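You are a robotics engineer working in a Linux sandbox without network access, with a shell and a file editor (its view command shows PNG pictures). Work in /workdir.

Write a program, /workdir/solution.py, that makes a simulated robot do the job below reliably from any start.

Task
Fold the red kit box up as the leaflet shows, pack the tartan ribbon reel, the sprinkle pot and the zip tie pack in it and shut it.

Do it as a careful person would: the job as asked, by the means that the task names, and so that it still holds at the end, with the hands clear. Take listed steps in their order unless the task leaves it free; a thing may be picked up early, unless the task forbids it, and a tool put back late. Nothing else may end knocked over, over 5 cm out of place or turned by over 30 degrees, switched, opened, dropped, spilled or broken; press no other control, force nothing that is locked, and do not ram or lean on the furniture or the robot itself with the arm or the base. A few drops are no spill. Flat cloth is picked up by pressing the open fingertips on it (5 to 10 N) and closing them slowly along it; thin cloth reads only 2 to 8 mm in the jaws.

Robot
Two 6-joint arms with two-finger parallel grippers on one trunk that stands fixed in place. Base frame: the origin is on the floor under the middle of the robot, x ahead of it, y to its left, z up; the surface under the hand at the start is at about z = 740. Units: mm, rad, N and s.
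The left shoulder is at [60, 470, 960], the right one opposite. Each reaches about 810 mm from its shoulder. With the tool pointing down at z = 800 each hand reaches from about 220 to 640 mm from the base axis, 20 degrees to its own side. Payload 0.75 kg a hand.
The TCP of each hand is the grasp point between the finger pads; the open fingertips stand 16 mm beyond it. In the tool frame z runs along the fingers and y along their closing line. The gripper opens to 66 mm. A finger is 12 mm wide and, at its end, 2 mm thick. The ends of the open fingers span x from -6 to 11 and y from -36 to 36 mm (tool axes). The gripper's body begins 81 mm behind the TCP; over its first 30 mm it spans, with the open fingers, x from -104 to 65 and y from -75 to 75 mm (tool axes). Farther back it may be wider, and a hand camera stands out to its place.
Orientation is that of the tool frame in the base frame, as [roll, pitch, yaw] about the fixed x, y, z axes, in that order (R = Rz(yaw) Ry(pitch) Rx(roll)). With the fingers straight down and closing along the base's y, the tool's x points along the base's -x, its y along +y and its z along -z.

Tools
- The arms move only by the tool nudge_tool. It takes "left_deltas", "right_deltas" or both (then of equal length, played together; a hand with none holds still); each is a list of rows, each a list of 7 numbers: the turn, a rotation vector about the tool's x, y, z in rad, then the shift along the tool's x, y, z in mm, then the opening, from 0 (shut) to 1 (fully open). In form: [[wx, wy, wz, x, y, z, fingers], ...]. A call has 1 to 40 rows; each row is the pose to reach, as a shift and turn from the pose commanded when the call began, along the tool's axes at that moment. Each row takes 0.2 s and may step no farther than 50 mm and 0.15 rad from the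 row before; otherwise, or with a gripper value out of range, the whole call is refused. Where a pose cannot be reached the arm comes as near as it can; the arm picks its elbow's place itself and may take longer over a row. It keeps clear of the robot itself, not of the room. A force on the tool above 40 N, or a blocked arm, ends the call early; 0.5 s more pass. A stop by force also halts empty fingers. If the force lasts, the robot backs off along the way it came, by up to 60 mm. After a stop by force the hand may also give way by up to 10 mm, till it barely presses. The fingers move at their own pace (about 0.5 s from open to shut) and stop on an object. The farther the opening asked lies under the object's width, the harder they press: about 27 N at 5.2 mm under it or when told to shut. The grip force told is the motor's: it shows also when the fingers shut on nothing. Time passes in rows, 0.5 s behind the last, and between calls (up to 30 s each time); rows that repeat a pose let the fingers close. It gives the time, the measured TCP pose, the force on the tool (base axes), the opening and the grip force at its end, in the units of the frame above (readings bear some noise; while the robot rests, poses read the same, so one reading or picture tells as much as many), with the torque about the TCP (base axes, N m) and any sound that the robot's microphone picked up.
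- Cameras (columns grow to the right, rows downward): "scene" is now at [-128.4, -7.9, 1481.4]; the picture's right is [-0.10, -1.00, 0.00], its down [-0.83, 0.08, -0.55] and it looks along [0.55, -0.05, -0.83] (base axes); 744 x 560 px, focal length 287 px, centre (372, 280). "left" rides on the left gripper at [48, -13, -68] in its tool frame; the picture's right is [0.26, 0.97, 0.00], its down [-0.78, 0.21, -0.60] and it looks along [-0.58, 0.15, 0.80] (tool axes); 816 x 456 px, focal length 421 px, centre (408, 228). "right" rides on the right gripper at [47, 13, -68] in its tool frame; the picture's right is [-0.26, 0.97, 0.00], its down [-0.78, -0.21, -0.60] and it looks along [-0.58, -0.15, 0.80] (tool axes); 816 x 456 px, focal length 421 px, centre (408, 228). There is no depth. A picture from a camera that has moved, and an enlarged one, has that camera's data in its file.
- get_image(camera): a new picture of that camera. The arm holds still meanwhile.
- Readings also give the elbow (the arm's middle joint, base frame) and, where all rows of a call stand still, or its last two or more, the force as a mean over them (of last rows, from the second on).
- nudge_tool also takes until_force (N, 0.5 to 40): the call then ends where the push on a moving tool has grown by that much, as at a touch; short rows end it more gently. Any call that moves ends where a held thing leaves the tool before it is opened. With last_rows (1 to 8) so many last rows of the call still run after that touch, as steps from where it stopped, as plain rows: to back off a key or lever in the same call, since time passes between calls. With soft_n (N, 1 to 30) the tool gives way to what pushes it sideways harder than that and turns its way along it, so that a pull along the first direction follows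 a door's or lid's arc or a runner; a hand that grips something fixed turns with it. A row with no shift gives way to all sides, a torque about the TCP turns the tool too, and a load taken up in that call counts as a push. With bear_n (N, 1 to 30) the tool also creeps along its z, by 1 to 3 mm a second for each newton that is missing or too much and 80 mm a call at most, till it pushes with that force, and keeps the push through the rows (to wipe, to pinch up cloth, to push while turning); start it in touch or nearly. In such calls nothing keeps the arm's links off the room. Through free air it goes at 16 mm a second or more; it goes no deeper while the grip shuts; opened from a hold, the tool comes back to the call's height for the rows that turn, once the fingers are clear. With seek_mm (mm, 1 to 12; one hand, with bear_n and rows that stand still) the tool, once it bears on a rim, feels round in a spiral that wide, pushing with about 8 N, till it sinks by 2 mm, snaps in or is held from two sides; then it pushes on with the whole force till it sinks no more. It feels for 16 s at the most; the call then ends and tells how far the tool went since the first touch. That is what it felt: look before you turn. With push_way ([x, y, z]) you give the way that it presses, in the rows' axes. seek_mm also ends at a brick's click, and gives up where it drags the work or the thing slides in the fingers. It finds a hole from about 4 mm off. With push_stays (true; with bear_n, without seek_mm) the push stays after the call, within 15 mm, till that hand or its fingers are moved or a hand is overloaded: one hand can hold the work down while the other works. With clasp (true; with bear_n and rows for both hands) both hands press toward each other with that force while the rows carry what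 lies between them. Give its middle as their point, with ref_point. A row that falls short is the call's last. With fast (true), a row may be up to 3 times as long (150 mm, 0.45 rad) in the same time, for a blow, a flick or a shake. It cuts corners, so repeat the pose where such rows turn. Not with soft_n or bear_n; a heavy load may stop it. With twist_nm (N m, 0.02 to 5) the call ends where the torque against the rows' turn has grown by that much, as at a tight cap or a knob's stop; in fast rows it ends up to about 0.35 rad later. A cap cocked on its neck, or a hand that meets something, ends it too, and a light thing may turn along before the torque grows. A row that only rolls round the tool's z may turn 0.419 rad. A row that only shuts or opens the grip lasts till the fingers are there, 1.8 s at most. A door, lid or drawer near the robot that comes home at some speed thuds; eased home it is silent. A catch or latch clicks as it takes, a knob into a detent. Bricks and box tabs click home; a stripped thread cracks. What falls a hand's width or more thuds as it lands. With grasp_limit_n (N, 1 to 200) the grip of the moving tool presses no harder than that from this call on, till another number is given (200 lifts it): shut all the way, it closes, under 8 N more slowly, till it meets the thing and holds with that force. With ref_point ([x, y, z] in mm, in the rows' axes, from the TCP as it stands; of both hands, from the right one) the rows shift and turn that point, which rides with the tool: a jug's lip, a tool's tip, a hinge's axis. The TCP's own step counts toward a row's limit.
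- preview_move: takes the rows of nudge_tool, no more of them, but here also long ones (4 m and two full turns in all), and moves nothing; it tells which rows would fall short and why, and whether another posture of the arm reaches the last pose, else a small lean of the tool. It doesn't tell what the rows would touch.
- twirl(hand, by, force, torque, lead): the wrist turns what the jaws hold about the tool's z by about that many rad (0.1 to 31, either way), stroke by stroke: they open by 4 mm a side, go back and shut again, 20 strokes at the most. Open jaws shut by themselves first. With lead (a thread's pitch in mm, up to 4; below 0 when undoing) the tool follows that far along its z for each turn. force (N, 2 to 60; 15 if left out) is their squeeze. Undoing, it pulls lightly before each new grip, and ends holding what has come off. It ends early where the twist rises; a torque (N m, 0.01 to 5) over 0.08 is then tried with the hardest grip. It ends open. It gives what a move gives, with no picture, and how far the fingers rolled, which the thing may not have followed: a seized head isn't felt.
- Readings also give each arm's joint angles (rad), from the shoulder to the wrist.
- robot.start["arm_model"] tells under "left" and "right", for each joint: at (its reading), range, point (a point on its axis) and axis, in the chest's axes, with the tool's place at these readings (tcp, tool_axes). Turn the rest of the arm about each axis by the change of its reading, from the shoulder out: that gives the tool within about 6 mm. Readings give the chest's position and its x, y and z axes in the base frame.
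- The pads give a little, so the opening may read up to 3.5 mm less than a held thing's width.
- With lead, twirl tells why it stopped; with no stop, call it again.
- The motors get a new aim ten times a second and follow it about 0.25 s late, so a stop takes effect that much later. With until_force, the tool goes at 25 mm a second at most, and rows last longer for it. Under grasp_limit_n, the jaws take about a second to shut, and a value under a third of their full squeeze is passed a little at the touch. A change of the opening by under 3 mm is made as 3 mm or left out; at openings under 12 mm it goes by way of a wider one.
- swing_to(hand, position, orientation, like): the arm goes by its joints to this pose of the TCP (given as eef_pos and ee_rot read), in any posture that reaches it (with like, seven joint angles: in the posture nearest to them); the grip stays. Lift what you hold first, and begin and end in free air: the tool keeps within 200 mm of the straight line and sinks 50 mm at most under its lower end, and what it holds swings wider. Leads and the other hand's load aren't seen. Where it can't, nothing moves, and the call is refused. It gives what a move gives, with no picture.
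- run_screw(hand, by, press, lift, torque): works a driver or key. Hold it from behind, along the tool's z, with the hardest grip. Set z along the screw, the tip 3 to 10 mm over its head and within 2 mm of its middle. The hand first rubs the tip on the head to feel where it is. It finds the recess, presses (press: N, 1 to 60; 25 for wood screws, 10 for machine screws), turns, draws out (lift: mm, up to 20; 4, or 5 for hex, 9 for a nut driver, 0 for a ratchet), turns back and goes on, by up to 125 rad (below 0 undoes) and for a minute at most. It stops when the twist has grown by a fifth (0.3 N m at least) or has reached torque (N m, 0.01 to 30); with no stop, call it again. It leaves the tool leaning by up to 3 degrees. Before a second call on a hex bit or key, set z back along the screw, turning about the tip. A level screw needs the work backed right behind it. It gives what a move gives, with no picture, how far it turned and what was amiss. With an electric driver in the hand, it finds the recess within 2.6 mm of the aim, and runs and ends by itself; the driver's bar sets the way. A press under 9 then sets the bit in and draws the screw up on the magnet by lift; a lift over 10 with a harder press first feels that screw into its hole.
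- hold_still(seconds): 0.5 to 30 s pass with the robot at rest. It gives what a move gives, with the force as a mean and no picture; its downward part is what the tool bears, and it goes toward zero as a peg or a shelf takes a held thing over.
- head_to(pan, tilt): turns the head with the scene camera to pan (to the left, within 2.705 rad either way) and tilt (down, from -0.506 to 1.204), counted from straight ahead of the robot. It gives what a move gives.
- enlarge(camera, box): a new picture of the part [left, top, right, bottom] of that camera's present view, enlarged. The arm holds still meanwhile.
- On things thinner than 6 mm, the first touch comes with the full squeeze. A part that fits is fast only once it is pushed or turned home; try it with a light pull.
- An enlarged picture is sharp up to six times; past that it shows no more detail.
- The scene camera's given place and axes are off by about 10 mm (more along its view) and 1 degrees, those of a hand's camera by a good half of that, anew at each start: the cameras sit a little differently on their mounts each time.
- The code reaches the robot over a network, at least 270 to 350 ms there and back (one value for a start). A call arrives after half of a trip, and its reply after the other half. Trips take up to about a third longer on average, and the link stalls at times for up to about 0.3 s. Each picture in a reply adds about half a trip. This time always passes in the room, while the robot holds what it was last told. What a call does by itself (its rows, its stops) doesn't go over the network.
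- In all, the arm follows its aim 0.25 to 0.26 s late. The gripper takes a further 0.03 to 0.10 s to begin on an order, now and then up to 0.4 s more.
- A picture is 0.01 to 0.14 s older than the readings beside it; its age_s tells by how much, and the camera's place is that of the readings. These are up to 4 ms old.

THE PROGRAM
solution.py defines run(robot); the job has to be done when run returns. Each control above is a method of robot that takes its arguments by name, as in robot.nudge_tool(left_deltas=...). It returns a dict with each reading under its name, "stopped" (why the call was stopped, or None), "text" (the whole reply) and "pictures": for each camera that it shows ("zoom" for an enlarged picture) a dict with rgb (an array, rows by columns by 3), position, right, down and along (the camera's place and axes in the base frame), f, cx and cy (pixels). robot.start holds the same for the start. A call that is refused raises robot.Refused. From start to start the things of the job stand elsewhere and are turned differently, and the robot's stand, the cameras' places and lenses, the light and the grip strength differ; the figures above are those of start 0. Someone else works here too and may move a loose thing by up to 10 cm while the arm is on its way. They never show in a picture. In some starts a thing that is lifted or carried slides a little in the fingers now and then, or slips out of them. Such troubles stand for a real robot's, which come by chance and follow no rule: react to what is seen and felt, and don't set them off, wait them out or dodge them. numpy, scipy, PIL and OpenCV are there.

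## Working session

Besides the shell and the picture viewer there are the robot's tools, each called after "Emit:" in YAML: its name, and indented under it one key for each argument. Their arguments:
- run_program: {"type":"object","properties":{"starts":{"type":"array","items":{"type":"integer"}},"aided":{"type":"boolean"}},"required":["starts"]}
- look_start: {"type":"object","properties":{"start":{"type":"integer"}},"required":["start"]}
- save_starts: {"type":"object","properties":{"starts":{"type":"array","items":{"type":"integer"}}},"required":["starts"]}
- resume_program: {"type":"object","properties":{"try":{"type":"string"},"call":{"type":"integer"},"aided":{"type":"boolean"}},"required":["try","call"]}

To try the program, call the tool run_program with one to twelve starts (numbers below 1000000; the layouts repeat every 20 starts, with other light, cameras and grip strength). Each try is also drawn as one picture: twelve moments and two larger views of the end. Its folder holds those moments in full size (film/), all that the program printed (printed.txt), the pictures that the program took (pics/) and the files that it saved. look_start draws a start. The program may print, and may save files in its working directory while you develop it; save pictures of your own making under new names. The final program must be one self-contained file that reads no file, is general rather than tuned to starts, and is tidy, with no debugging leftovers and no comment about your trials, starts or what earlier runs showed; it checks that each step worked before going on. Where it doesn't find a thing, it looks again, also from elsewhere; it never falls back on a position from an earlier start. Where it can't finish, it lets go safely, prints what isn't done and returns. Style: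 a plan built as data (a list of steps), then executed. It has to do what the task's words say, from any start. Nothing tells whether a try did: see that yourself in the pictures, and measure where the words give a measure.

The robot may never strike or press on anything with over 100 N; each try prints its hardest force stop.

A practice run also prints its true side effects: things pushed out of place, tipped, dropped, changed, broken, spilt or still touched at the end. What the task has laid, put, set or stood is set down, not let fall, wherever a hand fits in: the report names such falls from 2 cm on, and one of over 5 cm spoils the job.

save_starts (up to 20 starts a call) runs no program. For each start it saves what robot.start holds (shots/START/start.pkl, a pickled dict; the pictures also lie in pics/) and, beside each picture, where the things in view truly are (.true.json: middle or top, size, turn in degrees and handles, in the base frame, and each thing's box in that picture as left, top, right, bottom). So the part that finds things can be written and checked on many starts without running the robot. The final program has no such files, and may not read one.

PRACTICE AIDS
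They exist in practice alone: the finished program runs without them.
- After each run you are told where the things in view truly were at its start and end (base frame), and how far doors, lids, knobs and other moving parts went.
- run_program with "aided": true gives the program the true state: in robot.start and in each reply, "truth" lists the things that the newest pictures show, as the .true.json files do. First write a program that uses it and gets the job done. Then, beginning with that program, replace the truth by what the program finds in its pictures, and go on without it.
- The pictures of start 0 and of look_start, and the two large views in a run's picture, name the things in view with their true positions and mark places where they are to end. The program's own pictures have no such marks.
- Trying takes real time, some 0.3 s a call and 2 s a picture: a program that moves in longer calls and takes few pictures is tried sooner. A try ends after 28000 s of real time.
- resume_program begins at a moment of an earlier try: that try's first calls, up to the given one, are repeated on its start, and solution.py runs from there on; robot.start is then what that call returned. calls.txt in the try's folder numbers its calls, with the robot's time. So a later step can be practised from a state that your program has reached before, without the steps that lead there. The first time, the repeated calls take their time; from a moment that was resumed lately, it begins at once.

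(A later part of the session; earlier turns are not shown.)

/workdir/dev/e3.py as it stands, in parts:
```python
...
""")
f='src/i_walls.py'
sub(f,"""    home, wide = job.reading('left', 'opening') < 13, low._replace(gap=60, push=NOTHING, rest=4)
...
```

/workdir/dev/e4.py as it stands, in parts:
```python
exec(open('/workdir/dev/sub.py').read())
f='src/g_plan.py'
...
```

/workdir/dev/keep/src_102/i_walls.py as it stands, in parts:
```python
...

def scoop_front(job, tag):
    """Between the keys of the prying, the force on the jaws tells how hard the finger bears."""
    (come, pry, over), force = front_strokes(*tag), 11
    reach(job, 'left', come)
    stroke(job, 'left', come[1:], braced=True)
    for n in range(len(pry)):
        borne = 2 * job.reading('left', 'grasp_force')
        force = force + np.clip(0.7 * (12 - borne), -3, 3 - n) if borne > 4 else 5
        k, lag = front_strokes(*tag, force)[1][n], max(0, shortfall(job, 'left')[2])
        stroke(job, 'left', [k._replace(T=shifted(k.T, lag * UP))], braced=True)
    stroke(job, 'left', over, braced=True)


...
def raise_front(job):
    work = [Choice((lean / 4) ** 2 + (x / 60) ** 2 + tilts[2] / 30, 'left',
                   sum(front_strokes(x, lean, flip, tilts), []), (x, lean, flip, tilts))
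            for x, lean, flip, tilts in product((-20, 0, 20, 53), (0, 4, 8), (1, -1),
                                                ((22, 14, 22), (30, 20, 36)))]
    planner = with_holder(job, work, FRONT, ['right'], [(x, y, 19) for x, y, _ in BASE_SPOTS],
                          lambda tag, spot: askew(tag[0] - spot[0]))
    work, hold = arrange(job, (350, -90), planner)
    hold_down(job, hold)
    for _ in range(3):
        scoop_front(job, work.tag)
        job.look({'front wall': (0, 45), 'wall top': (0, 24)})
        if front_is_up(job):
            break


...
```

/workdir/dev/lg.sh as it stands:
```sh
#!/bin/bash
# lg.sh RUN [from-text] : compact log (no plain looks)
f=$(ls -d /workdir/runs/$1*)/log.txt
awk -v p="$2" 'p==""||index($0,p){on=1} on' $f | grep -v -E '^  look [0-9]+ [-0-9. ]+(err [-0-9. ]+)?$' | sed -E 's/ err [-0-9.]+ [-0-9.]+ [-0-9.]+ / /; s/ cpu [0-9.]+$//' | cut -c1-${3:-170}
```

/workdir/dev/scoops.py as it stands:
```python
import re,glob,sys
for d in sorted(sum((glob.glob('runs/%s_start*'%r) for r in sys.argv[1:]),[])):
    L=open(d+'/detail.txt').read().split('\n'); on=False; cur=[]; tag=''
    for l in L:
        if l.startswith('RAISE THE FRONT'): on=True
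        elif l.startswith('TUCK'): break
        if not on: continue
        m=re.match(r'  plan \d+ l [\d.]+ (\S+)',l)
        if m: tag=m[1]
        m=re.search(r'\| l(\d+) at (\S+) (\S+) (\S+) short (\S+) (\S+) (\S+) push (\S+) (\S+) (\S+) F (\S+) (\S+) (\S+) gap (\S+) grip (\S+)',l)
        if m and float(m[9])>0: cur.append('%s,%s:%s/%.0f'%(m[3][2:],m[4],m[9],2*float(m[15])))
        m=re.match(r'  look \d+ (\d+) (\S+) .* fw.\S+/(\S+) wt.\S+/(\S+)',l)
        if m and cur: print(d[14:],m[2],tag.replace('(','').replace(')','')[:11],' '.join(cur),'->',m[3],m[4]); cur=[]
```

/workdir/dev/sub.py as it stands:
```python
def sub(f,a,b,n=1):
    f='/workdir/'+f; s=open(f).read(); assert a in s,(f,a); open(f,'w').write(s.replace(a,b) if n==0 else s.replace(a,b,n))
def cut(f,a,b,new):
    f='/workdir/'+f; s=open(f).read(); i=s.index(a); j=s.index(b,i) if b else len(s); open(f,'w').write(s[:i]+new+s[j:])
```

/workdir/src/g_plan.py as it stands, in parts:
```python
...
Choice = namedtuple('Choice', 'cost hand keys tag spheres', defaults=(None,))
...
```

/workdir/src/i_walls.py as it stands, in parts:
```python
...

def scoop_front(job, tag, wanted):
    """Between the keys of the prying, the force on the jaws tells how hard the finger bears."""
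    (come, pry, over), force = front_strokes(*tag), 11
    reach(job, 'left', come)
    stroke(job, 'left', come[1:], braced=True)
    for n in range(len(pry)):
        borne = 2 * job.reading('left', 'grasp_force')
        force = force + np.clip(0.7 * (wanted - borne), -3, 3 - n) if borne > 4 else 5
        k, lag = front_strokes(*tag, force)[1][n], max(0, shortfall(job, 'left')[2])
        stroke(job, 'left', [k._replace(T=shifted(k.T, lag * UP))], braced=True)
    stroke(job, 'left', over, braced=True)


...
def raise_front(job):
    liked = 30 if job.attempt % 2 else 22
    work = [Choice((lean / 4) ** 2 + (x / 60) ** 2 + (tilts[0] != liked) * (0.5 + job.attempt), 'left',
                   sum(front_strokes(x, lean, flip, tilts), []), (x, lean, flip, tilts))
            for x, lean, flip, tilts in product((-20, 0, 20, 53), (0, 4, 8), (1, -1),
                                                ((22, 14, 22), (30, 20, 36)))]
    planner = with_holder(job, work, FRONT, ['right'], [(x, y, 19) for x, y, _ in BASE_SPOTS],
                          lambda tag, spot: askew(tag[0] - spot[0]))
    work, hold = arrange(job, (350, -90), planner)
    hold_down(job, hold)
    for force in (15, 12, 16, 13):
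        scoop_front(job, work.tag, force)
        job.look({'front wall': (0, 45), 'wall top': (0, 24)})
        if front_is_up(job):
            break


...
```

```bash
cd /workdir && cat > dev/e5.py <<'EOF'
exec(open('/workdir/dev/sub.py').read())
f='src/i_walls.py'
sub(f,"def scoop_front(job, tag):","def scoop_front(job, tag, wanted):")
sub(f,"0.7 * (12 - borne)","0.7 * (wanted - borne)")
sub(f,"""    work = [Choice((lean / 4) ** 2 + (x / 60) ** 2 + tilts[2] / 30, 'left',
""","""    liked = 30 if job.attempt % 2 else 22
    work = [Choice((lean / 4) ** 2 + (x / 60) ** 2 + (tilts[0] != liked) * (0.5 + job.attempt), 'left',
""")
sub(f,"""    for _ in range(3):
        scoop_front(job, work.tag)
""","""    for force in (15, 12, 16, 13):
        scoop_front(job, work.tag, force)
""")
EOF
python3 dev/e5.py; bash dev/lg.sh 102_start122 "TUCK THE" 150 | grep -v "^  spot" | head -60
```

```text
TUCK THE INNER WALL IN try 0 call 232 t 639
  plan 232 l 1.3 0 r 0.2 (20,65)
  look 259 373 -79 178.6 wt=82/76
   # 262 ['heard: click, click']
  look 264 373 -79 178.6 fw=87/89 wt?82/89 iw?98/90
LIFT THE LID OFF THE TABLE try 0 call 264 t 727
  plan 264 r 0.1 0 l 1.0 (0,-40)
  look 268 373 -80 178.6 wt=82/89 iw?98/90
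  look 271 373 -80 178.6 wt=82/89 iw?98/90
  look 275 373 -79 178.6 wt=82/89 iw?98/90 bw=-1/-0 l=3/2
LIFT THE LID OFF THE TABLE try 1 call 275 t 761
  plan 275 r 0.1 0 l 1.0 (0,-40)
  look 279 373 -80 178.6 wt=82/89 iw?98/90
  look 283 373 -80 178.6 wt=82/89 iw?98/90 bw=-1/-0 l=4/2
RAISE THE BACK WALL try 0 call 283 t 780
  plan 283 r 0.4 None l 1.7 (30,-40)
  look 286 373 -80 178.7 wt=82/89 iw?98/90
  look 289 373 -80 178.7 wt=82/89 iw?98/90
  look 294 374 -79 179.1 wt=82/89 iw?98/90 bw=28/34 l=20/13
FOLD THE RIGHT WING try 0 call 294 t 818
  plan 294 r 0.2 None l 1.0 (0,-40)
  look 297 374 -79 179.1 wt=82/89 iw?98/90 bw=28/34 l=20/13
  look 300 374 -79 179.1 wt=82/89 iw?98/90 bw=28/34 l=20/13
  look 306 375 -80 179.4 wt=82/89 iw?98/90 bw=32/34 l=14/11 f=-30/-27 rw=94/93
FOLD THE LEFT WING try 0 call 306 t 867
  plan 306 r 3.5 None l 1.1 (0,-40)
  look 310 375 -79 179.4 wt=82/89 iw?98/90
  look 316 375 -79 179.4 wt=82/89 iw?98/90 bw=31/34 l=12/5 f=-31/-27 lw=92/92
FOLD THE FLAP try 0 call 316 t 914
  plan 316 r 0.3 None l 1.0 (0,-40)
  look 320 375 -79 179.4 wt=82/89 iw?98/90 l=12/5
  look 324 375 -80 179.3 wt=82/89 iw?98/90 bw=27/29 l=15/12 f=52/50
PACK THE TARTAN RIBBON REEL try 0 call 324 t 943
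  slide 324 375 -80 179.3 -> 335 -70 179.3 ['r(0,30)']
  look 329 375 -80 179.3 wt=82/89 iw?98/90
  look 333 341 -74 180.8 wt=82/89 iw?98/90
  look 335 336 -71 181.0 wt=82/89 iw?98/90
  plan 336 l 2.2 None l 0.8 (-32,42)
  look 345 336 -71 181.2 wt=82/89 iw?98/90
  look 349 336 -71 181.2 wt=82/89 iw?98/90
PACK THE SPRINKLE POT try 0 call 350 t 1014
  plan 350 l 0.3 None l 1.2 (-28,-31)
  look 357 336 -71 181.1 wt=82/89 iw?98/90
  look 361 336 -71 181.2 wt=82/89 iw?98/90
PACK THE ZIP TIE PACK try 0 call 362 t 1047
  plan 362 l 0.3 None l 2.4 (41,8)
  look 369 336 -71 181.1 wt=82/89 iw?98/90
  look 373 336 -71 181.2 wt=82/89 iw?98/90
SHUT THE LID try 0 call 374 t 1082
  plan 374 r 1.5 None l 1.9 -90
  look 376 336 -71 181.2 wt=82/89 iw?98/90
  look 379 336 -71 181.2 wt=82/89 iw?98/90
  look 385 335 -70 181.3 wt=82/89 iw?98/90 l=71/71
  look 395 335 -73 181.0 wt=82/89 iw?98/91 bw=90/88 l=94/94 f?86/86
END 395 t 1144
```

```bash
cd /workdir && ls && wc -l src/*.py && cat mk.sh
```

```text
__pycache__
detail.txt
dev
geo_truth.py
log.txt
mk.sh
pics
runs
shots
solution.py
src
start0
   132 src/a_base.py
   119 src/b_arm.py
   113 src/c_box.py
   241 src/d_sight.py
    77 src/e_table.py
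   211 src/f_rig.py
   413 src/g_plan.py
   197 src/h_calib.py
   334 src/i_walls.py
   194 src/j_lid.py
   177 src/k_items.py
    92 src/z_run.py
  2300 total
#!/bin/bash
# mk.sh final | mk.sh dev [STOP text] [state.pkl] [extra.py]
cd /workdir
python3 - "$@" <<'PY'
import sys,glob,base64
a=sys.argv[1:]+['']*4
s='\n\n'.join(open(f).read().rstrip('\n')+'\n' for f in sorted(glob.glob('src/[a-z]_*.py')))
if a[0]=='dev':
    s+="\nSTOP=%r\nSTATE=%r\n"%(a[1],[base64.b64encode(open(f,'rb').read()).decode() for f in a[2].split(',') if f])+open('dev/harness.py').read()+(open(a[3]).read() if a[3] else '')
open('solution.py','w').write(s)
PY
python3 -c "import solution" && wc -l solution.py
```

```bash
cd /workdir && ./mk.sh dev && cat src/a_base.py src/b_arm.py src/c_box.py
```

```text
2430 solution.py
"""Folds the red kit box as its leaflet shows, packs the three trims in it and shuts it.

The box is followed in the scene camera as a jointed model, and the flat blank serves as
the target on which cameras and arms are calibrated. One hand holds the box down while
the other folds. Card springs back, so each crease is bent past its angle and then looked
at again. PLAN, at the end of the file, lists the steps.

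Lengths are in mm and forces in N; creases and leans are in degrees, joints in rad.
"""
import re
from collections import namedtuple
from functools import partial
from itertools import product

import cv2
import numpy as np
from scipy.optimize import least_squares
from scipy.spatial.transform import Rotation

TABLE = 740.0
X, Y, UP = np.eye(3)
NOTHING = np.zeros(3)
DOWN = np.diag([-1.0, 1.0, -1.0])


class Stuck(Exception):
    """A step cannot go on the way it was planned."""


# ---------------------------------------------------------------------------- geometry

def sin(degrees):
    return np.sin(np.radians(degrees))


def cos(degrees):
    return np.cos(np.radians(degrees))


def tan(degrees):
    return np.tan(np.radians(degrees))


def norm(v):
    return np.linalg.norm(v, axis=-1)


def unit(v):
    v = np.asarray(v, float)
    return v / (norm(v)[..., None] + 1e-12)


def cross(a, b):
    return np.array([a[1] * b[2] - a[2] * b[1], a[2] * b[0] - a[0] * b[2],
                     a[0] * b[1] - a[1] * b[0]])


def spin(axis, angle):
    """Rotation about a unit axis by an angle in rad."""
    x, y, z = axis
    K = np.array([[0, -z, y], [z, 0, -x], [-y, x, 0]])
    return np.eye(3) + np.sin(angle) * K + (1 - np.cos(angle)) * K @ K


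def turn(axis, degrees):
    return spin(axis, np.radians(degrees))


def rotvec(R):
    return Rotation.from_matrix(R).as_rotvec()


def frame(z, y):
    """Orientation with the given z axis and a y axis as near as can be to the given one."""
    z = unit(z)
    y = unit(y - z * (z @ y))
    return np.array([cross(y, z), y, z]).T


def pose(R, p):
    T = np.eye(4)
    T[:3, :3], T[:3, 3] = R, p
    return T


def on_table(x, y, yaw):
    return pose(turn(UP, yaw), (x, y, TABLE))


def heading(T):
    return np.degrees(np.arctan2(T[1, 0], T[0, 0]))


def twist(x):
    """Pose from a rotation vector and a shift."""
    return pose(spin(unit(x[:3]), norm(x[:3])), x[3:6])


def inv(T):
    return pose(T[:3, :3].T, -T[:3, :3].T @ T[:3, 3])


def apply(T, points):
    return np.asarray(points, float) @ T[:3, :3].T + T[:3, 3]


def shifted(T, by):
    return pose(T[:3, :3], T[:3, 3] + by)


def between(A, B, t):
    step = twist(np.r_[rotvec(A[:3, :3].T @ B[:3, :3]) * t, NOTHING])
    return shifted(A @ step, (B[:3, 3] - A[:3, 3]) * t)


def count_steps(A, B, length, angle):
    """How many steps of at most this length and angle (rad) lead from pose A to pose B."""
    need = max(norm(B[:3, 3] - A[:3, 3]) / length, norm(rotvec(A[:3, :3].T @ B[:3, :3])) / angle)
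    return max(1, int(np.ceil(need - 1e-6)))


def line(A, B, length, angle):
    n = count_steps(A, B, length, angle)
    return [between(A, B, k / n) for k in range(1, n + 1)]


def block_distance(points, low, high):
    """Signed distance of points from an axis-aligned block."""
    d = np.maximum(np.asarray(low) - points, points - np.asarray(high))
    return norm(np.maximum(d, 0)) + np.minimum(d.max(-1), 0)


# ---------------------------------------------------------------------------- the arms

SIGN = {'left': -1.0, 'right': 1.0}
OTHER = {'left': 'right', 'right': 'left'}
SHOULDER = {hand: np.array([60, -470 * s, 960.0]) for hand, s in SIGN.items()}
JOINT_LOW = np.array([-3.054, -1.815, 0.035, -3.054, -1.832, -3.054])
JOINT_HIGH = np.array([3.054, 1.221, 3.106, 3.054, 2.199, 3.054])
FLANGE = np.array([[0, 0, 1.0], [0, 1, 0], [-1, 0, 0]])
UPPER_ARM, CRANK, FOREARM, HAND = np.hypot(60, 300), np.arctan2(60, 300), 300.0, 200.0
FULL_GAP = 66.0
TIP_Z, TIP_X = 15.6, (-2.84, 7.06)

# How the soft joints fall short: sag per N m of weight, friction band, stiffness in N m/rad.
SAG = np.array([0, 2.85, 1.5, 9, 5, 0]) * 1e-3
BAND = np.array([3, 12.5, 8, 3, 5, 3.3]) * 1e-3
BAND_PER_LOAD = np.array([0, 1, 0, 0, 0, 0]) * 1e-3
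STIFFNESS = np.array([150, 265, 227, 100, 150, 30.0])


def linkage(hand, q):
    """The tool's pose, and a point on each joint's axis and that axis."""
    s, shoulder = SIGN[hand], SHOULDER[hand]
    R0 = spin(UP, s * q[0])
    elbow = shoulder + R0 @ spin(Y, q[1]) @ (60, 0, 300)
    R2 = R0 @ spin(Y, q[1] + q[2] - np.pi / 2)
    wrist = elbow + FOREARM * R2[:, 0]
    R3 = R2 @ spin(X, s * q[3])
    R5 = R3 @ spin(Y, q[4]) @ spin(X, s * q[5])
    points = np.array([shoulder, shoulder, elbow, wrist, wrist, wrist])
    axes = np.array([s * UP, R0[:, 1], R0[:, 1], s * R2[:, 0], R3[:, 1], s * R5[:, 0]])
    return pose(R5 @ FLANGE, wrist + HAND * R5[:, 0]), points, axes


def fk(hand, q):
    return linkage(hand, q)[0]


def ik(hand, T, near=None):
    """Joint angles (elbow up) for a tool pose, or None where it is out of reach."""
    s, d = SIGN[hand], T[:3, 3] - HAND * T[:3, 2] - SHOULDER[hand]
    out, far = np.hypot(d[0], d[1]), norm(d)
    if far > UPPER_ARM + FOREARM - 1:
        return None
    spread = np.clip((UPPER_ARM ** 2 + far ** 2 - FOREARM ** 2) / (2 * UPPER_ARM * far), -1, 1)
    upper = np.pi / 2 - np.arctan2(d[2], out) - np.arccos(spread)
    fore = np.arctan2(UPPER_ARM * np.cos(upper) - d[2], out - UPPER_ARM * np.sin(upper))
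    swing = np.arctan2(d[1], d[0])
    M = (spin(UP, swing) @ spin(Y, fore)).T @ T[:3, :3] @ FLANGE.T
    rolls = s * np.arctan2((M[1, 0], M[0, 1]), (-M[2, 0], M[0, 2]))
    q = np.array([s * swing, upper - CRANK, fore - upper + CRANK + np.pi / 2,
                  rolls[0], np.arccos(np.clip(M[0, 0], -1, 1)), rolls[1]])
    if near is None:
        return q
    flipped = q * (1, 1, 1, 1, -1, 1) - np.pi * np.sign(q) * (0, 0, 0, 1, 0, 1)
    return min(q, flipped, key=lambda option: np.abs(option - near).sum())


def margin(q):
    """How far a posture keeps from the joints' limits."""
    return -1 if q is None else min((q - JOINT_LOW).min(), (JOINT_HIGH - q).min())


def tip(gap=0, side=0):
    """A fingertip (side 1 or -1), or the point between the two, in the tool frame."""
    return np.array([np.mean(TIP_X), side * gap / 2, TIP_Z])


def jacobian(hand, q):
    T, points, axes = linkage(hand, q)
    return np.r_[np.cross(axes, apply(T, tip()) - points).T / 1000, axes.T]


def weight_torques(hand, q):
    T, points, axes = linkage(hand, q)
    torques = np.zeros(6)
    for kg, middle, joints in ((0.9, points[2], 2), (0.55, points[3], 4),
                               (0.9, apply(T, (-8, 0, -110)), 6)):
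        levers = (np.cross(UP, middle - points) * axes).sum(1)
        torques[:joints] += 9.81e-3 * kg * levers[:joints]
    return torques


def hand_outline(hand):
    """Points on the hand's surface in the tool frame, and how each moves as the jaws open."""
    fingers = [(x, side * y, TIP_Z - d, side / 2) for d in (0, 10, 22, 36, 50, 66, 86)
               for side in (1, -1) for x in (TIP_X[0] - .365 * min(d, 70), TIP_X[1] + .194 * d)
               for y in (.1 * d, 1.75 + .46 * min(d, 62))]
    rail = product((-25, 25), np.linspace(-75, 75, 7), (-76, -102), [0])
    camera = [(x, 13 * SIGN[hand] + y, z, 0) for x, z in ((38, -62), (65, -82), (60, -110))
              for y in (-22, 22)]
    motor = product((-104, -65), (-30, 30), (-90, -135), [0])
    return np.array([*fingers, *rail, *camera, *motor], float)


HAND_OUTLINE = {hand: hand_outline(hand) for hand in SIGN}


def hand_points(hand, gap):
    """The hand's outline at an opening; the first 24 points lie near the fingertips."""
    return HAND_OUTLINE[hand][:, :3] + HAND_OUTLINE[hand][:, 3:] * gap * Y


def arm_spheres(hand, q, gap):
    """Spheres (x, y, z, radius) that stand in for the hand and the forearm."""
    T, points, _ = linkage(hand, q)
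    spheres = [(0, side * (gap / 2 + y), z, r) for side in (1, -1)
               for y, z, r in ((2, 8, 8), (7, -12, 14), (13, -35, 21), (17, -60, 27))]
    spheres += [(0, y, -88, 28) for y in (-55, -28, 0, 28, 55)]
    spheres += [(48, 13 * SIGN[hand], -84, 30), (-48, 0, -112, 32), (-80, 0, -112, 32),
                (0, 0, -125, 42), (0, 0, -165, 42), (0, 0, -205, 48)]
    spheres = np.array(spheres, float)
    forearm = points[3] + np.outer((.15, .35, .55, .75, 1), points[2] - points[3])
    return np.r_[np.c_[apply(T, spheres[:, :3]), spheres[:, 3]], np.c_[forearm, [45] * 5]]


def sphere_gap(A, B):
    return (norm(A[:, None, :3] - B[None, :, :3]) - A[:, None, 3] - B[None, :, 3]).min()


# ---------------------------------------------------------------------------- the box
# The box frame has its origin under the middle of the base, y toward the lid and x toward
# the right side. Panels are given as they lie in the flat blank; 0 degrees is flat.

CARD = 3.0
Panel = namedtuple('Panel', 'parent hinge way outline')


def box_panels():
    def across(parent, y, way, half):
        return Panel(parent, (0, y, CARD / 2), way * Y, half + [(-a, b) for a, b in half[::-1]])

    panels = {
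        'base': across(None, 0, 0, [(96.4, -101.7), (96.4, 101.7)]),
        'front wall': across('base', -101.7, -1, [(97.5, -152.6), (97.5, -101.7)]),
        'wall top': across('front wall', -152.6, -1, [(93, -159.5), (93, -152.6)]),
        'inner wall': across('wall top', -159.5, -1, [
            (35, -207.5), (37, -210.5), (69, -210.5), (71, -207.5), (90.3, -207.5), (93, -159.5)]),
        'back wall': across('base', 101.7, 1, [(96, 101.7), (96, 152.7)]),
        'lid': across('back wall', 152.7, 1, [(92, 152.7), (92, 346)]),
        'flap': across('lid', 346, 1, [(86.5, 346), (75.5, 389)])}
    for side, s in (('right', 1), ('left', -1)):
        for name, parent, hinge, way, outline in (
                ('side', 'base', (96.4, 0), s * X,
                 [(96.4, -98.3), (146.6, -98.3), (146.6, 98.3), (96.4, 98.3)]),
                ('front ear', f'{side} side', (121, -98.3), -Y,
                 [(99.4, -157.3), (134.5, -157.3), (144.3, -138), (144.3, -98.3), (99.4, -98.3)]),
                ('back ear', f'{side} side', (121, 98.3), Y,
                 [(99.4, 98.3), (144.5, 98.3), (144.5, 137), (135, 156.3), (99.4, 156.3)]),
                ('wing', 'lid', (92, 250), s * X,
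                 [(92, 158.5), (100, 160), (109, 166), (117.5, 176), (126, 189.5), (134.5, 206),
                  (134.5, 322.5), (92, 338.5)])):
            panels[f'{side} {name}'] = Panel(parent, (s * hinge[0], hinge[1], CARD / 2), way,
                                             [(s * x, y) for x, y in outline][::s])
    return panels


PANELS = box_panels()
NAMES = list(PANELS)
HINGES = NAMES[1:]
FLAT = dict.fromkeys(HINGES, 0.0)
CORNERS = {name: np.c_[p.outline, np.zeros(len(p.outline))] for name, p in PANELS.items()}
ROLL = ('front wall', 'wall top', 'inner wall')
BACK = ('back wall', 'lid', 'flap')
WINGS = ('right wing', 'left wing')


def carries(hinge, name):
    """Whether a panel moves with a hinge."""
    return name == hinge or name is not None and carries(hinge, PANELS[name].parent)


def family(hinge):
    return [name for name in NAMES if carries(hinge, name)]


CARRIED = np.array([[carries(hinge, name) for hinge in HINGES] for name in NAMES])


def place(name, angles):
    """Pose of a panel in the box frame; creases that are not given lie flat."""
    return np.eye(4) if name == 'base' else place(PANELS[name].parent, angles) @ bend(name, angles)


def bend(name, angles):
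    panel = PANELS[name]
    R = turn(cross(panel.way, UP), angles.get(name, 0))
    return pose(R, panel.hinge - R @ panel.hinge)


def places(angles):
    """Poses of all panels, in the order of NAMES."""
    found = {'base': np.eye(4)}
    for name in HINGES:
        found[name] = found[PANELS[name].parent] @ bend(name, angles)
    return np.array(list(found.values()))


def rim_samples(spacing):
    """Points along every outline: panel, point, direction, and whether the edge is a cut."""
    rows = []
    for k, name in enumerate(NAMES):
        creases = [p for n, p in PANELS.items() if name in (n, p.parent) and p.parent]
        for a, b in zip(CORNERS[name], np.roll(CORNERS[name], -1, 0)):
            cut = not any(abs((a - p.hinge) @ p.way) + abs((b - p.hinge) @ p.way) < 1
                          for p in creases)
            n = int(norm(b - a) / spacing + .3)
            rows += [(k, a + (b - a) * (i + .5) / n, unit(b - a), cut) for i in range(n)]
    return [np.array(column) for column in zip(*rows)]


def hull_planes():
    """For each panel, lines (a, b, c) that all have a x + b y + c < 0 inside it."""
    planes = np.tile([0, 0, -1.0], (len(NAMES), 8, 1))
    for k, name in enumerate(NAMES):
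        hull = cv2.convexHull(np.float32(PANELS[name].outline))[:, 0]
        out = unit((np.roll(hull, -1, 0) - hull)[:, ::-1] * (1, -1))
        planes[k, :len(hull)] = np.c_[out, -(out * hull).sum(1)]
    return planes


HULLS = hull_planes()


OUTLINE = rim_samples(18.0)


def box_points(B, angles):
    """Points along all edges of the box when it stands at B."""
    F = (B @ places(angles))[OUTLINE[0]]
    return np.einsum('nij,nj->ni', F[:, :3, :3], OUTLINE[1]) + F[:, :3, 3]
```

```bash
cd /workdir && cat src/f_rig.py src/z_run.py
```

```text
# ---------------------------------------------------------------------------- the robot at work

RESET = 'the commanded pose is now the measured one'


class Moved(Stuck):
    """The box is not where the step expected it."""


def read_pose(reply, hand):
    R = Rotation.from_euler('xyz', reply[f'{hand}_ee_rot']).as_matrix()
    return pose(R, reply[f'{hand}_eef_pos'])


class Arm:
    """What an arm is aiming at, and what is known of its errors."""

    def __init__(self, hand, start):
        self.hand, self.command = hand, read_pose(start, hand)
        self.q, self.gap, self.push = ik(hand, self.command), FULL_GAP, NOTHING
        self.way, self.trim, self.offsets = np.zeros((3, 6))
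        self.tool, self.adrift = np.eye(4), False
        self.mount = self.told_mount = inv(self.command) @ camera_pose(start['pictures'][hand])

    def goal(self):
        return fk(self.hand, self.q + self.offsets) @ self.tool

    def solve(self, T):
        """The joint readings at which the tool is truly at T."""
        q = ik(self.hand, T @ inv(self.tool))
        if margin(q) < 0.03:
            raise Stuck(f'the {self.hand} hand does not reach')
        return q - self.offsets

    def aim(self, q, push):
        """The pose to command so that the soft joints come to q while the hand pushes."""
        self.way = np.clip(self.way + (q - self.q) / 0.0015, -1, 1)
        self.q, self.push = q, push
        load = weight_torques(self.hand, q)
        friction = self.way * (BAND + BAND_PER_LOAD * np.abs(load))
        spring = jacobian(self.hand, q)[:3].T @ push / STIFFNESS
        return fk(self.hand, q + self.trim - SAG * load + friction + spring)

    def rebase(self, q):
        """After a stop the robot holds the arm where it is; the command for that is a guess."""
        self.command = fk(self.hand, q - 0.85 * SAG * weight_torques(self.hand, q))
        self.adrift = True

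    def spheres(self):
        return arm_spheres(self.hand, self.q + self.offsets, self.gap)


class Job:
    """The robot, and all that is known of the box and the things around it."""

    def __init__(self, robot):
        self.robot, self.reply = robot, robot.start
        self.arms = {hand: Arm(hand, robot.start) for hand in SIGN}
        self.scene, self.scene_mount = View(robot.start['pictures']['scene']), np.eye(4)
        self.box, self.angles, self.calibrated = None, dict(FLAT), False
        self.things, self.items, self.packed = {'platform': PLATFORM}, {}, {}
        self.clicks = self.stops = self.attempt = 0

    def call(self, name, **arguments):
        try:
            reply = getattr(self.robot, name)(**arguments)
        except self.robot.Refused as refusal:
            raise Stuck(f'{name} was refused: {refusal}')
        self.clicks += sum(text.count('click') for text in re.findall('heard.*', reply['text']))
        if 't' in reply:
            self.reply = reply
        stops = max([self.stops, *map(int, re.findall(r'stops so far: (\d+)', reply['text']))])
        if stops > self.stops or RESET in reply['text']:
            for hand, arm in self.arms.items():
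                arm.rebase(self.joints(hand))
        if stops > self.stops:
            self.stops = stops
            self.halt(SIGN, 'a hand was blocked')
        return reply

    def halt(self, hands, why):
        for hand in hands:
            self.arms[hand].q, self.arms[hand].push = self.joints(hand), NOTHING
        raise Stuck(why)

    def reading(self, hand, name):
        return self.reply[f'{hand}_{name}']

    def joints(self, hand):
        coarse = np.delete(self.reading(hand, 'joint angles'), 2)
        fine = ik(hand, read_pose(self.reply, hand), coarse)
        return coarse if fine is None else fine

    def where(self, hand):
        """Where the tool truly is."""
        arm = self.arms[hand]
        return fk(hand, self.joints(hand) + arm.offsets) @ arm.tool

    def wait(self, seconds):
        self.call('hold_still', seconds=float(seconds))

    def swing(self, hand, T):
        """Moves through free air to an absolute pose, from which all later rows count."""
        arm = self.arms[hand]
        command = arm.aim(arm.solve(T), NOTHING)
        self.call('swing_to', hand=hand, position=command[:3, 3].tolist(),
                  orientation=Rotation.from_matrix(command[:3, :3]).as_euler('xyz').tolist(),
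                  like=np.insert(arm.q, 2, 0).tolist())
        arm.command, arm.adrift = command, False

    def play(self, paths, carrying=False, **options):
        """Takes hands along equally long paths of (true pose, opening, push)."""
        rows = []
        for points in zip(*paths.values()):
            moves = [(self.arms[h], self.arms[h].q, self.arms[h].solve(T), gap, push)
                     for h, (T, gap, push) in zip(paths, points)]
            parts = int(max(np.abs(new - old).max() for _, old, new, *_ in moves) / 0.125) + 1
            for t in np.arange(1, parts + 1) / parts:
                rows.append({arm.hand: (arm.aim(old + (new - old) * t, push), gap)
                             for arm, old, new, gap, push in moves})
            for arm, *_, gap, _ in moves:
                arm.gap = gap
        holding = {hand: (arm.command, arm.gap) for hand, arm in self.arms.items()
                   if hand not in paths and arm.push.any()}
        for _ in range(6):
            rows = self.send(rows, options)
            if rows is None:
                return
            if carrying or 'left the tool' not in self.reply['text']:
                break
            if holding:
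                self.send([holding] * 2, {})
        self.halt(paths, f'a move ended early ({self.reply["stopped"] or "out of reach"})')

    def send(self, rows, options):
        """Sends rows of commanded poses in calls of allowed size; gives those left after a stop."""
        while rows:
            last, sent = {hand: self.arms[hand].command for hand in rows[0]}, []
            deltas = {f'{hand}_deltas': [] for hand in last}
            while rows and len(sent) < 40:
                n = max(count_steps(last[h], T, 48, 0.145) for h, (T, _) in rows[0].items())
                sent.append(rows.pop(0) if n == 1 else
                            {h: (between(last[h], T, 1 / n), gap) for h, (T, gap) in rows[0].items()})
                for hand, (T, gap) in sent[-1].items():
                    D, last[hand] = inv(self.arms[hand].command) @ T, T
                    row = np.r_[rotvec(D[:3, :3]), D[:3, 3], np.clip(gap / FULL_GAP, 0, 1)]
                    deltas[f'{hand}_deltas'].append(row.tolist())
            reply = self.call('nudge_tool', **deltas, **options)
            if RESET not in reply['text']:
                for hand in last:
                    self.arms[hand].command = last[hand]
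            if reply['stopped'] or 'out of reach' in reply['text']:
                row = re.search(r'in row (\d+)', reply['text'])
                return sent[int(row.group(1)) - 1 if row else 0:] + rows
        return None

    def overview(self):
        self.scene = View(self.call('get_image', camera='scene')['pictures']['scene'])
        self.scene.camera = self.scene.camera @ self.scene_mount
        return self.scene

    def zoom(self, points, border):
        """An enlarged view from the scene camera that takes in the points."""
        pixels, size = self.scene.project(self.scene.camera, points), self.scene.size
        low, high = pixels.min(0) - border, pixels.max(0) + border
        half = np.clip(((high - low) / size).max(), 1 / 6, 1) * size / 2
        middle = np.clip((low + high) / 2, half, size - half)
        box = np.round(np.r_[middle - half, middle + half]).astype(int).tolist()
        view = View(self.call('enlarge', camera='scene', box=box)['pictures']['zoom'])
        view.camera = view.camera @ self.scene_mount
        return view

    def hand_view(self, hand):
        view = View(self.call('get_image', camera=hand)['pictures'][hand], black=66)
        view.camera = self.where(hand) @ self.arms[hand].mount
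        return view

    def look(self, guesses={}, *rivals):
        """Finds the box and the guessed creases anew; gives the creases that could be seen.

        Rivals are other guesses at the same creases; whichever fits best counts.
        """
        def fitted(B, border):
            view = self.zoom(np.concatenate([box_points(B, state) for state in states]), border)
            fits = [follow(view, inv(B) @ view.camera, self.angles, option) for option in options]
            return max(fits, key=lambda fit: fit.score), view

        options = (guesses, *rivals)
        states = [{**self.angles, **{name: span[k] for name, span in option.items()}}
                  for option in options for k in (0, 1)] + [self.angles]
        fit, view = fitted(self.box, 8)
        if fit.share < 0.7:
            yaws = heading(self.box) + np.arange(-48, 49, 4)
            spots = search(self.overview(), self.angles, self.box[:2, 3], yaws)[:2]
            fit, view = max((fit, view), *(fitted(B, 12) for B in spots),
                            key=lambda pair: pair[0].share)
            if fit.share < 0.55:
                raise Stuck('the box is not to be seen')
        B = view.camera @ inv(fit.camera)
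        self.box = on_table(B[0, 3], B[1, 3], heading(B))
        self.angles.update({name: fit.angles[name] for name in guesses if name in fit.seen})
        return fit.seen

    def check_box(self):
        """Follows a small shift of the box; a large one calls for a new plan."""
        before = self.box
        self.look()
        if count_steps(before, self.box, 14, 0.09) > 1:
            raise Moved('the box has moved')


# ---------------------------------------------------------------------------- the plan
# A step says what it is to do, how, how to look at what came of it, when it is done, and
# which earlier steps a failed try may undo.

Step = namedtuple('Step', 'text act look done undoes', defaults=((),))
TRIES = 5


def creases(guesses):
    return partial(measure, guesses=guesses)


def folding(name, act, low, high, least, others={}):
    """A crease is done at its least angle, or a degree under that for each try made."""
    return Step(f'fold the {name}', act, creases({name: (low, high), **others}),
                lambda job: job.angles[name] >= least - job.attempt)


def packing(name):
    return Step(f'pack the {name}', partial(pack, name=name), partial(find_item, name=name),
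                lambda job: name in job.packed)


def make_plan(job):
    """The steps in the leaflet's order; first comes the side for which the blank lies better."""
    sides = ('right', 'left') if job.box[0, 3] > 385 else ('left', 'right')
    standing = {'lid': (-15, 50), 'back wall': (10, 55)}
    lid_folds = [*(folding(f'{side} wing', partial(fold_wing, side=side), 0, 110, 92,
                           {**standing, 'flap': (-40, 60)}) for side in ('right', 'left')),
                 folding('flap', fold_flap, -40, 85, 35, standing)]
    return [
        *(folding(f'{side} side', partial(fold_side, side=side), 0, 112, 92,
                  dict.fromkeys(family(f'{side} side')[1:], (-70, 10))) for side in sides),
        *(folding(f'{side} {end} ear', partial(fold_ear, side=side, end=end), -60, 110, 79,
                  {f'{side} side': (70, 104)}) for side in sides[::-1] for end in ('back', 'front')),
        Step('raise the front wall', raise_front,
             creases({'front wall': (0, 45), 'wall top': (0, 24)}), front_is_up),
        Step('tuck the inner wall in', tuck_front, look_at_roll, roll_is_down),
        Step('lift the lid off the table', lift_lid, creases({'lid': (0, 12), 'back wall': (0, 12)}),
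             lambda job: flap_edge(job)[2] > 8),
        Step('raise the back wall', raise_back, creases({'back wall': (0, 50), 'lid': (0, 40)}),
             lambda job: job.angles['back wall'] + job.angles['lid'] > 35),
        *lid_folds,
        *map(packing, ITEMS),
        Step('shut the lid', shut_lid, look_at_lid, lid_is_shut, lid_folds)]


PREPARATION = [Step('find the blank', calibrate, lambda job: None, lambda job: job.calibrated)]


def attempt(job, step):
    """Makes one try at a step and looks at what came of it; says whether that could be seen."""
    try:
        try:
            step.act(job)
        except Moved:
            let_go(job, *SIGN)
        except Stuck as trouble:
            print(f'Trying to {step.text}: {trouble}.')
            back_off(job)
        step.look(job)
        return True
    except Stuck as trouble:
        print(f'After trying to {step.text}: {trouble}.')
        return False


def execute(job, steps):
    """Carries the steps out in their order; gives those that are left undone."""
    for k, step in enumerate(steps):
        seen, tries, job.attempt = True, 0, 0
        while not (seen and step.done(job)):
            if tries == TRIES:
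                return steps[k:]
            if tries:
                execute(job, step.undoes)
            job.attempt = tries
            seen = attempt(job, step)
            job.attempt = tries = tries + 1
    return []


def run(robot):
    job = Job(robot)
    undone = execute(job, PREPARATION) or execute(job, make_plan(job))
    if undone:
        try:
            back_off(job)
        except Stuck as trouble:
            print(f'Parking the hands: {trouble}.')
        print('Not done: ' + '; '.join(step.text for step in undone)
              + ('.' if job.calibrated else '; and so all of the job.'))
```

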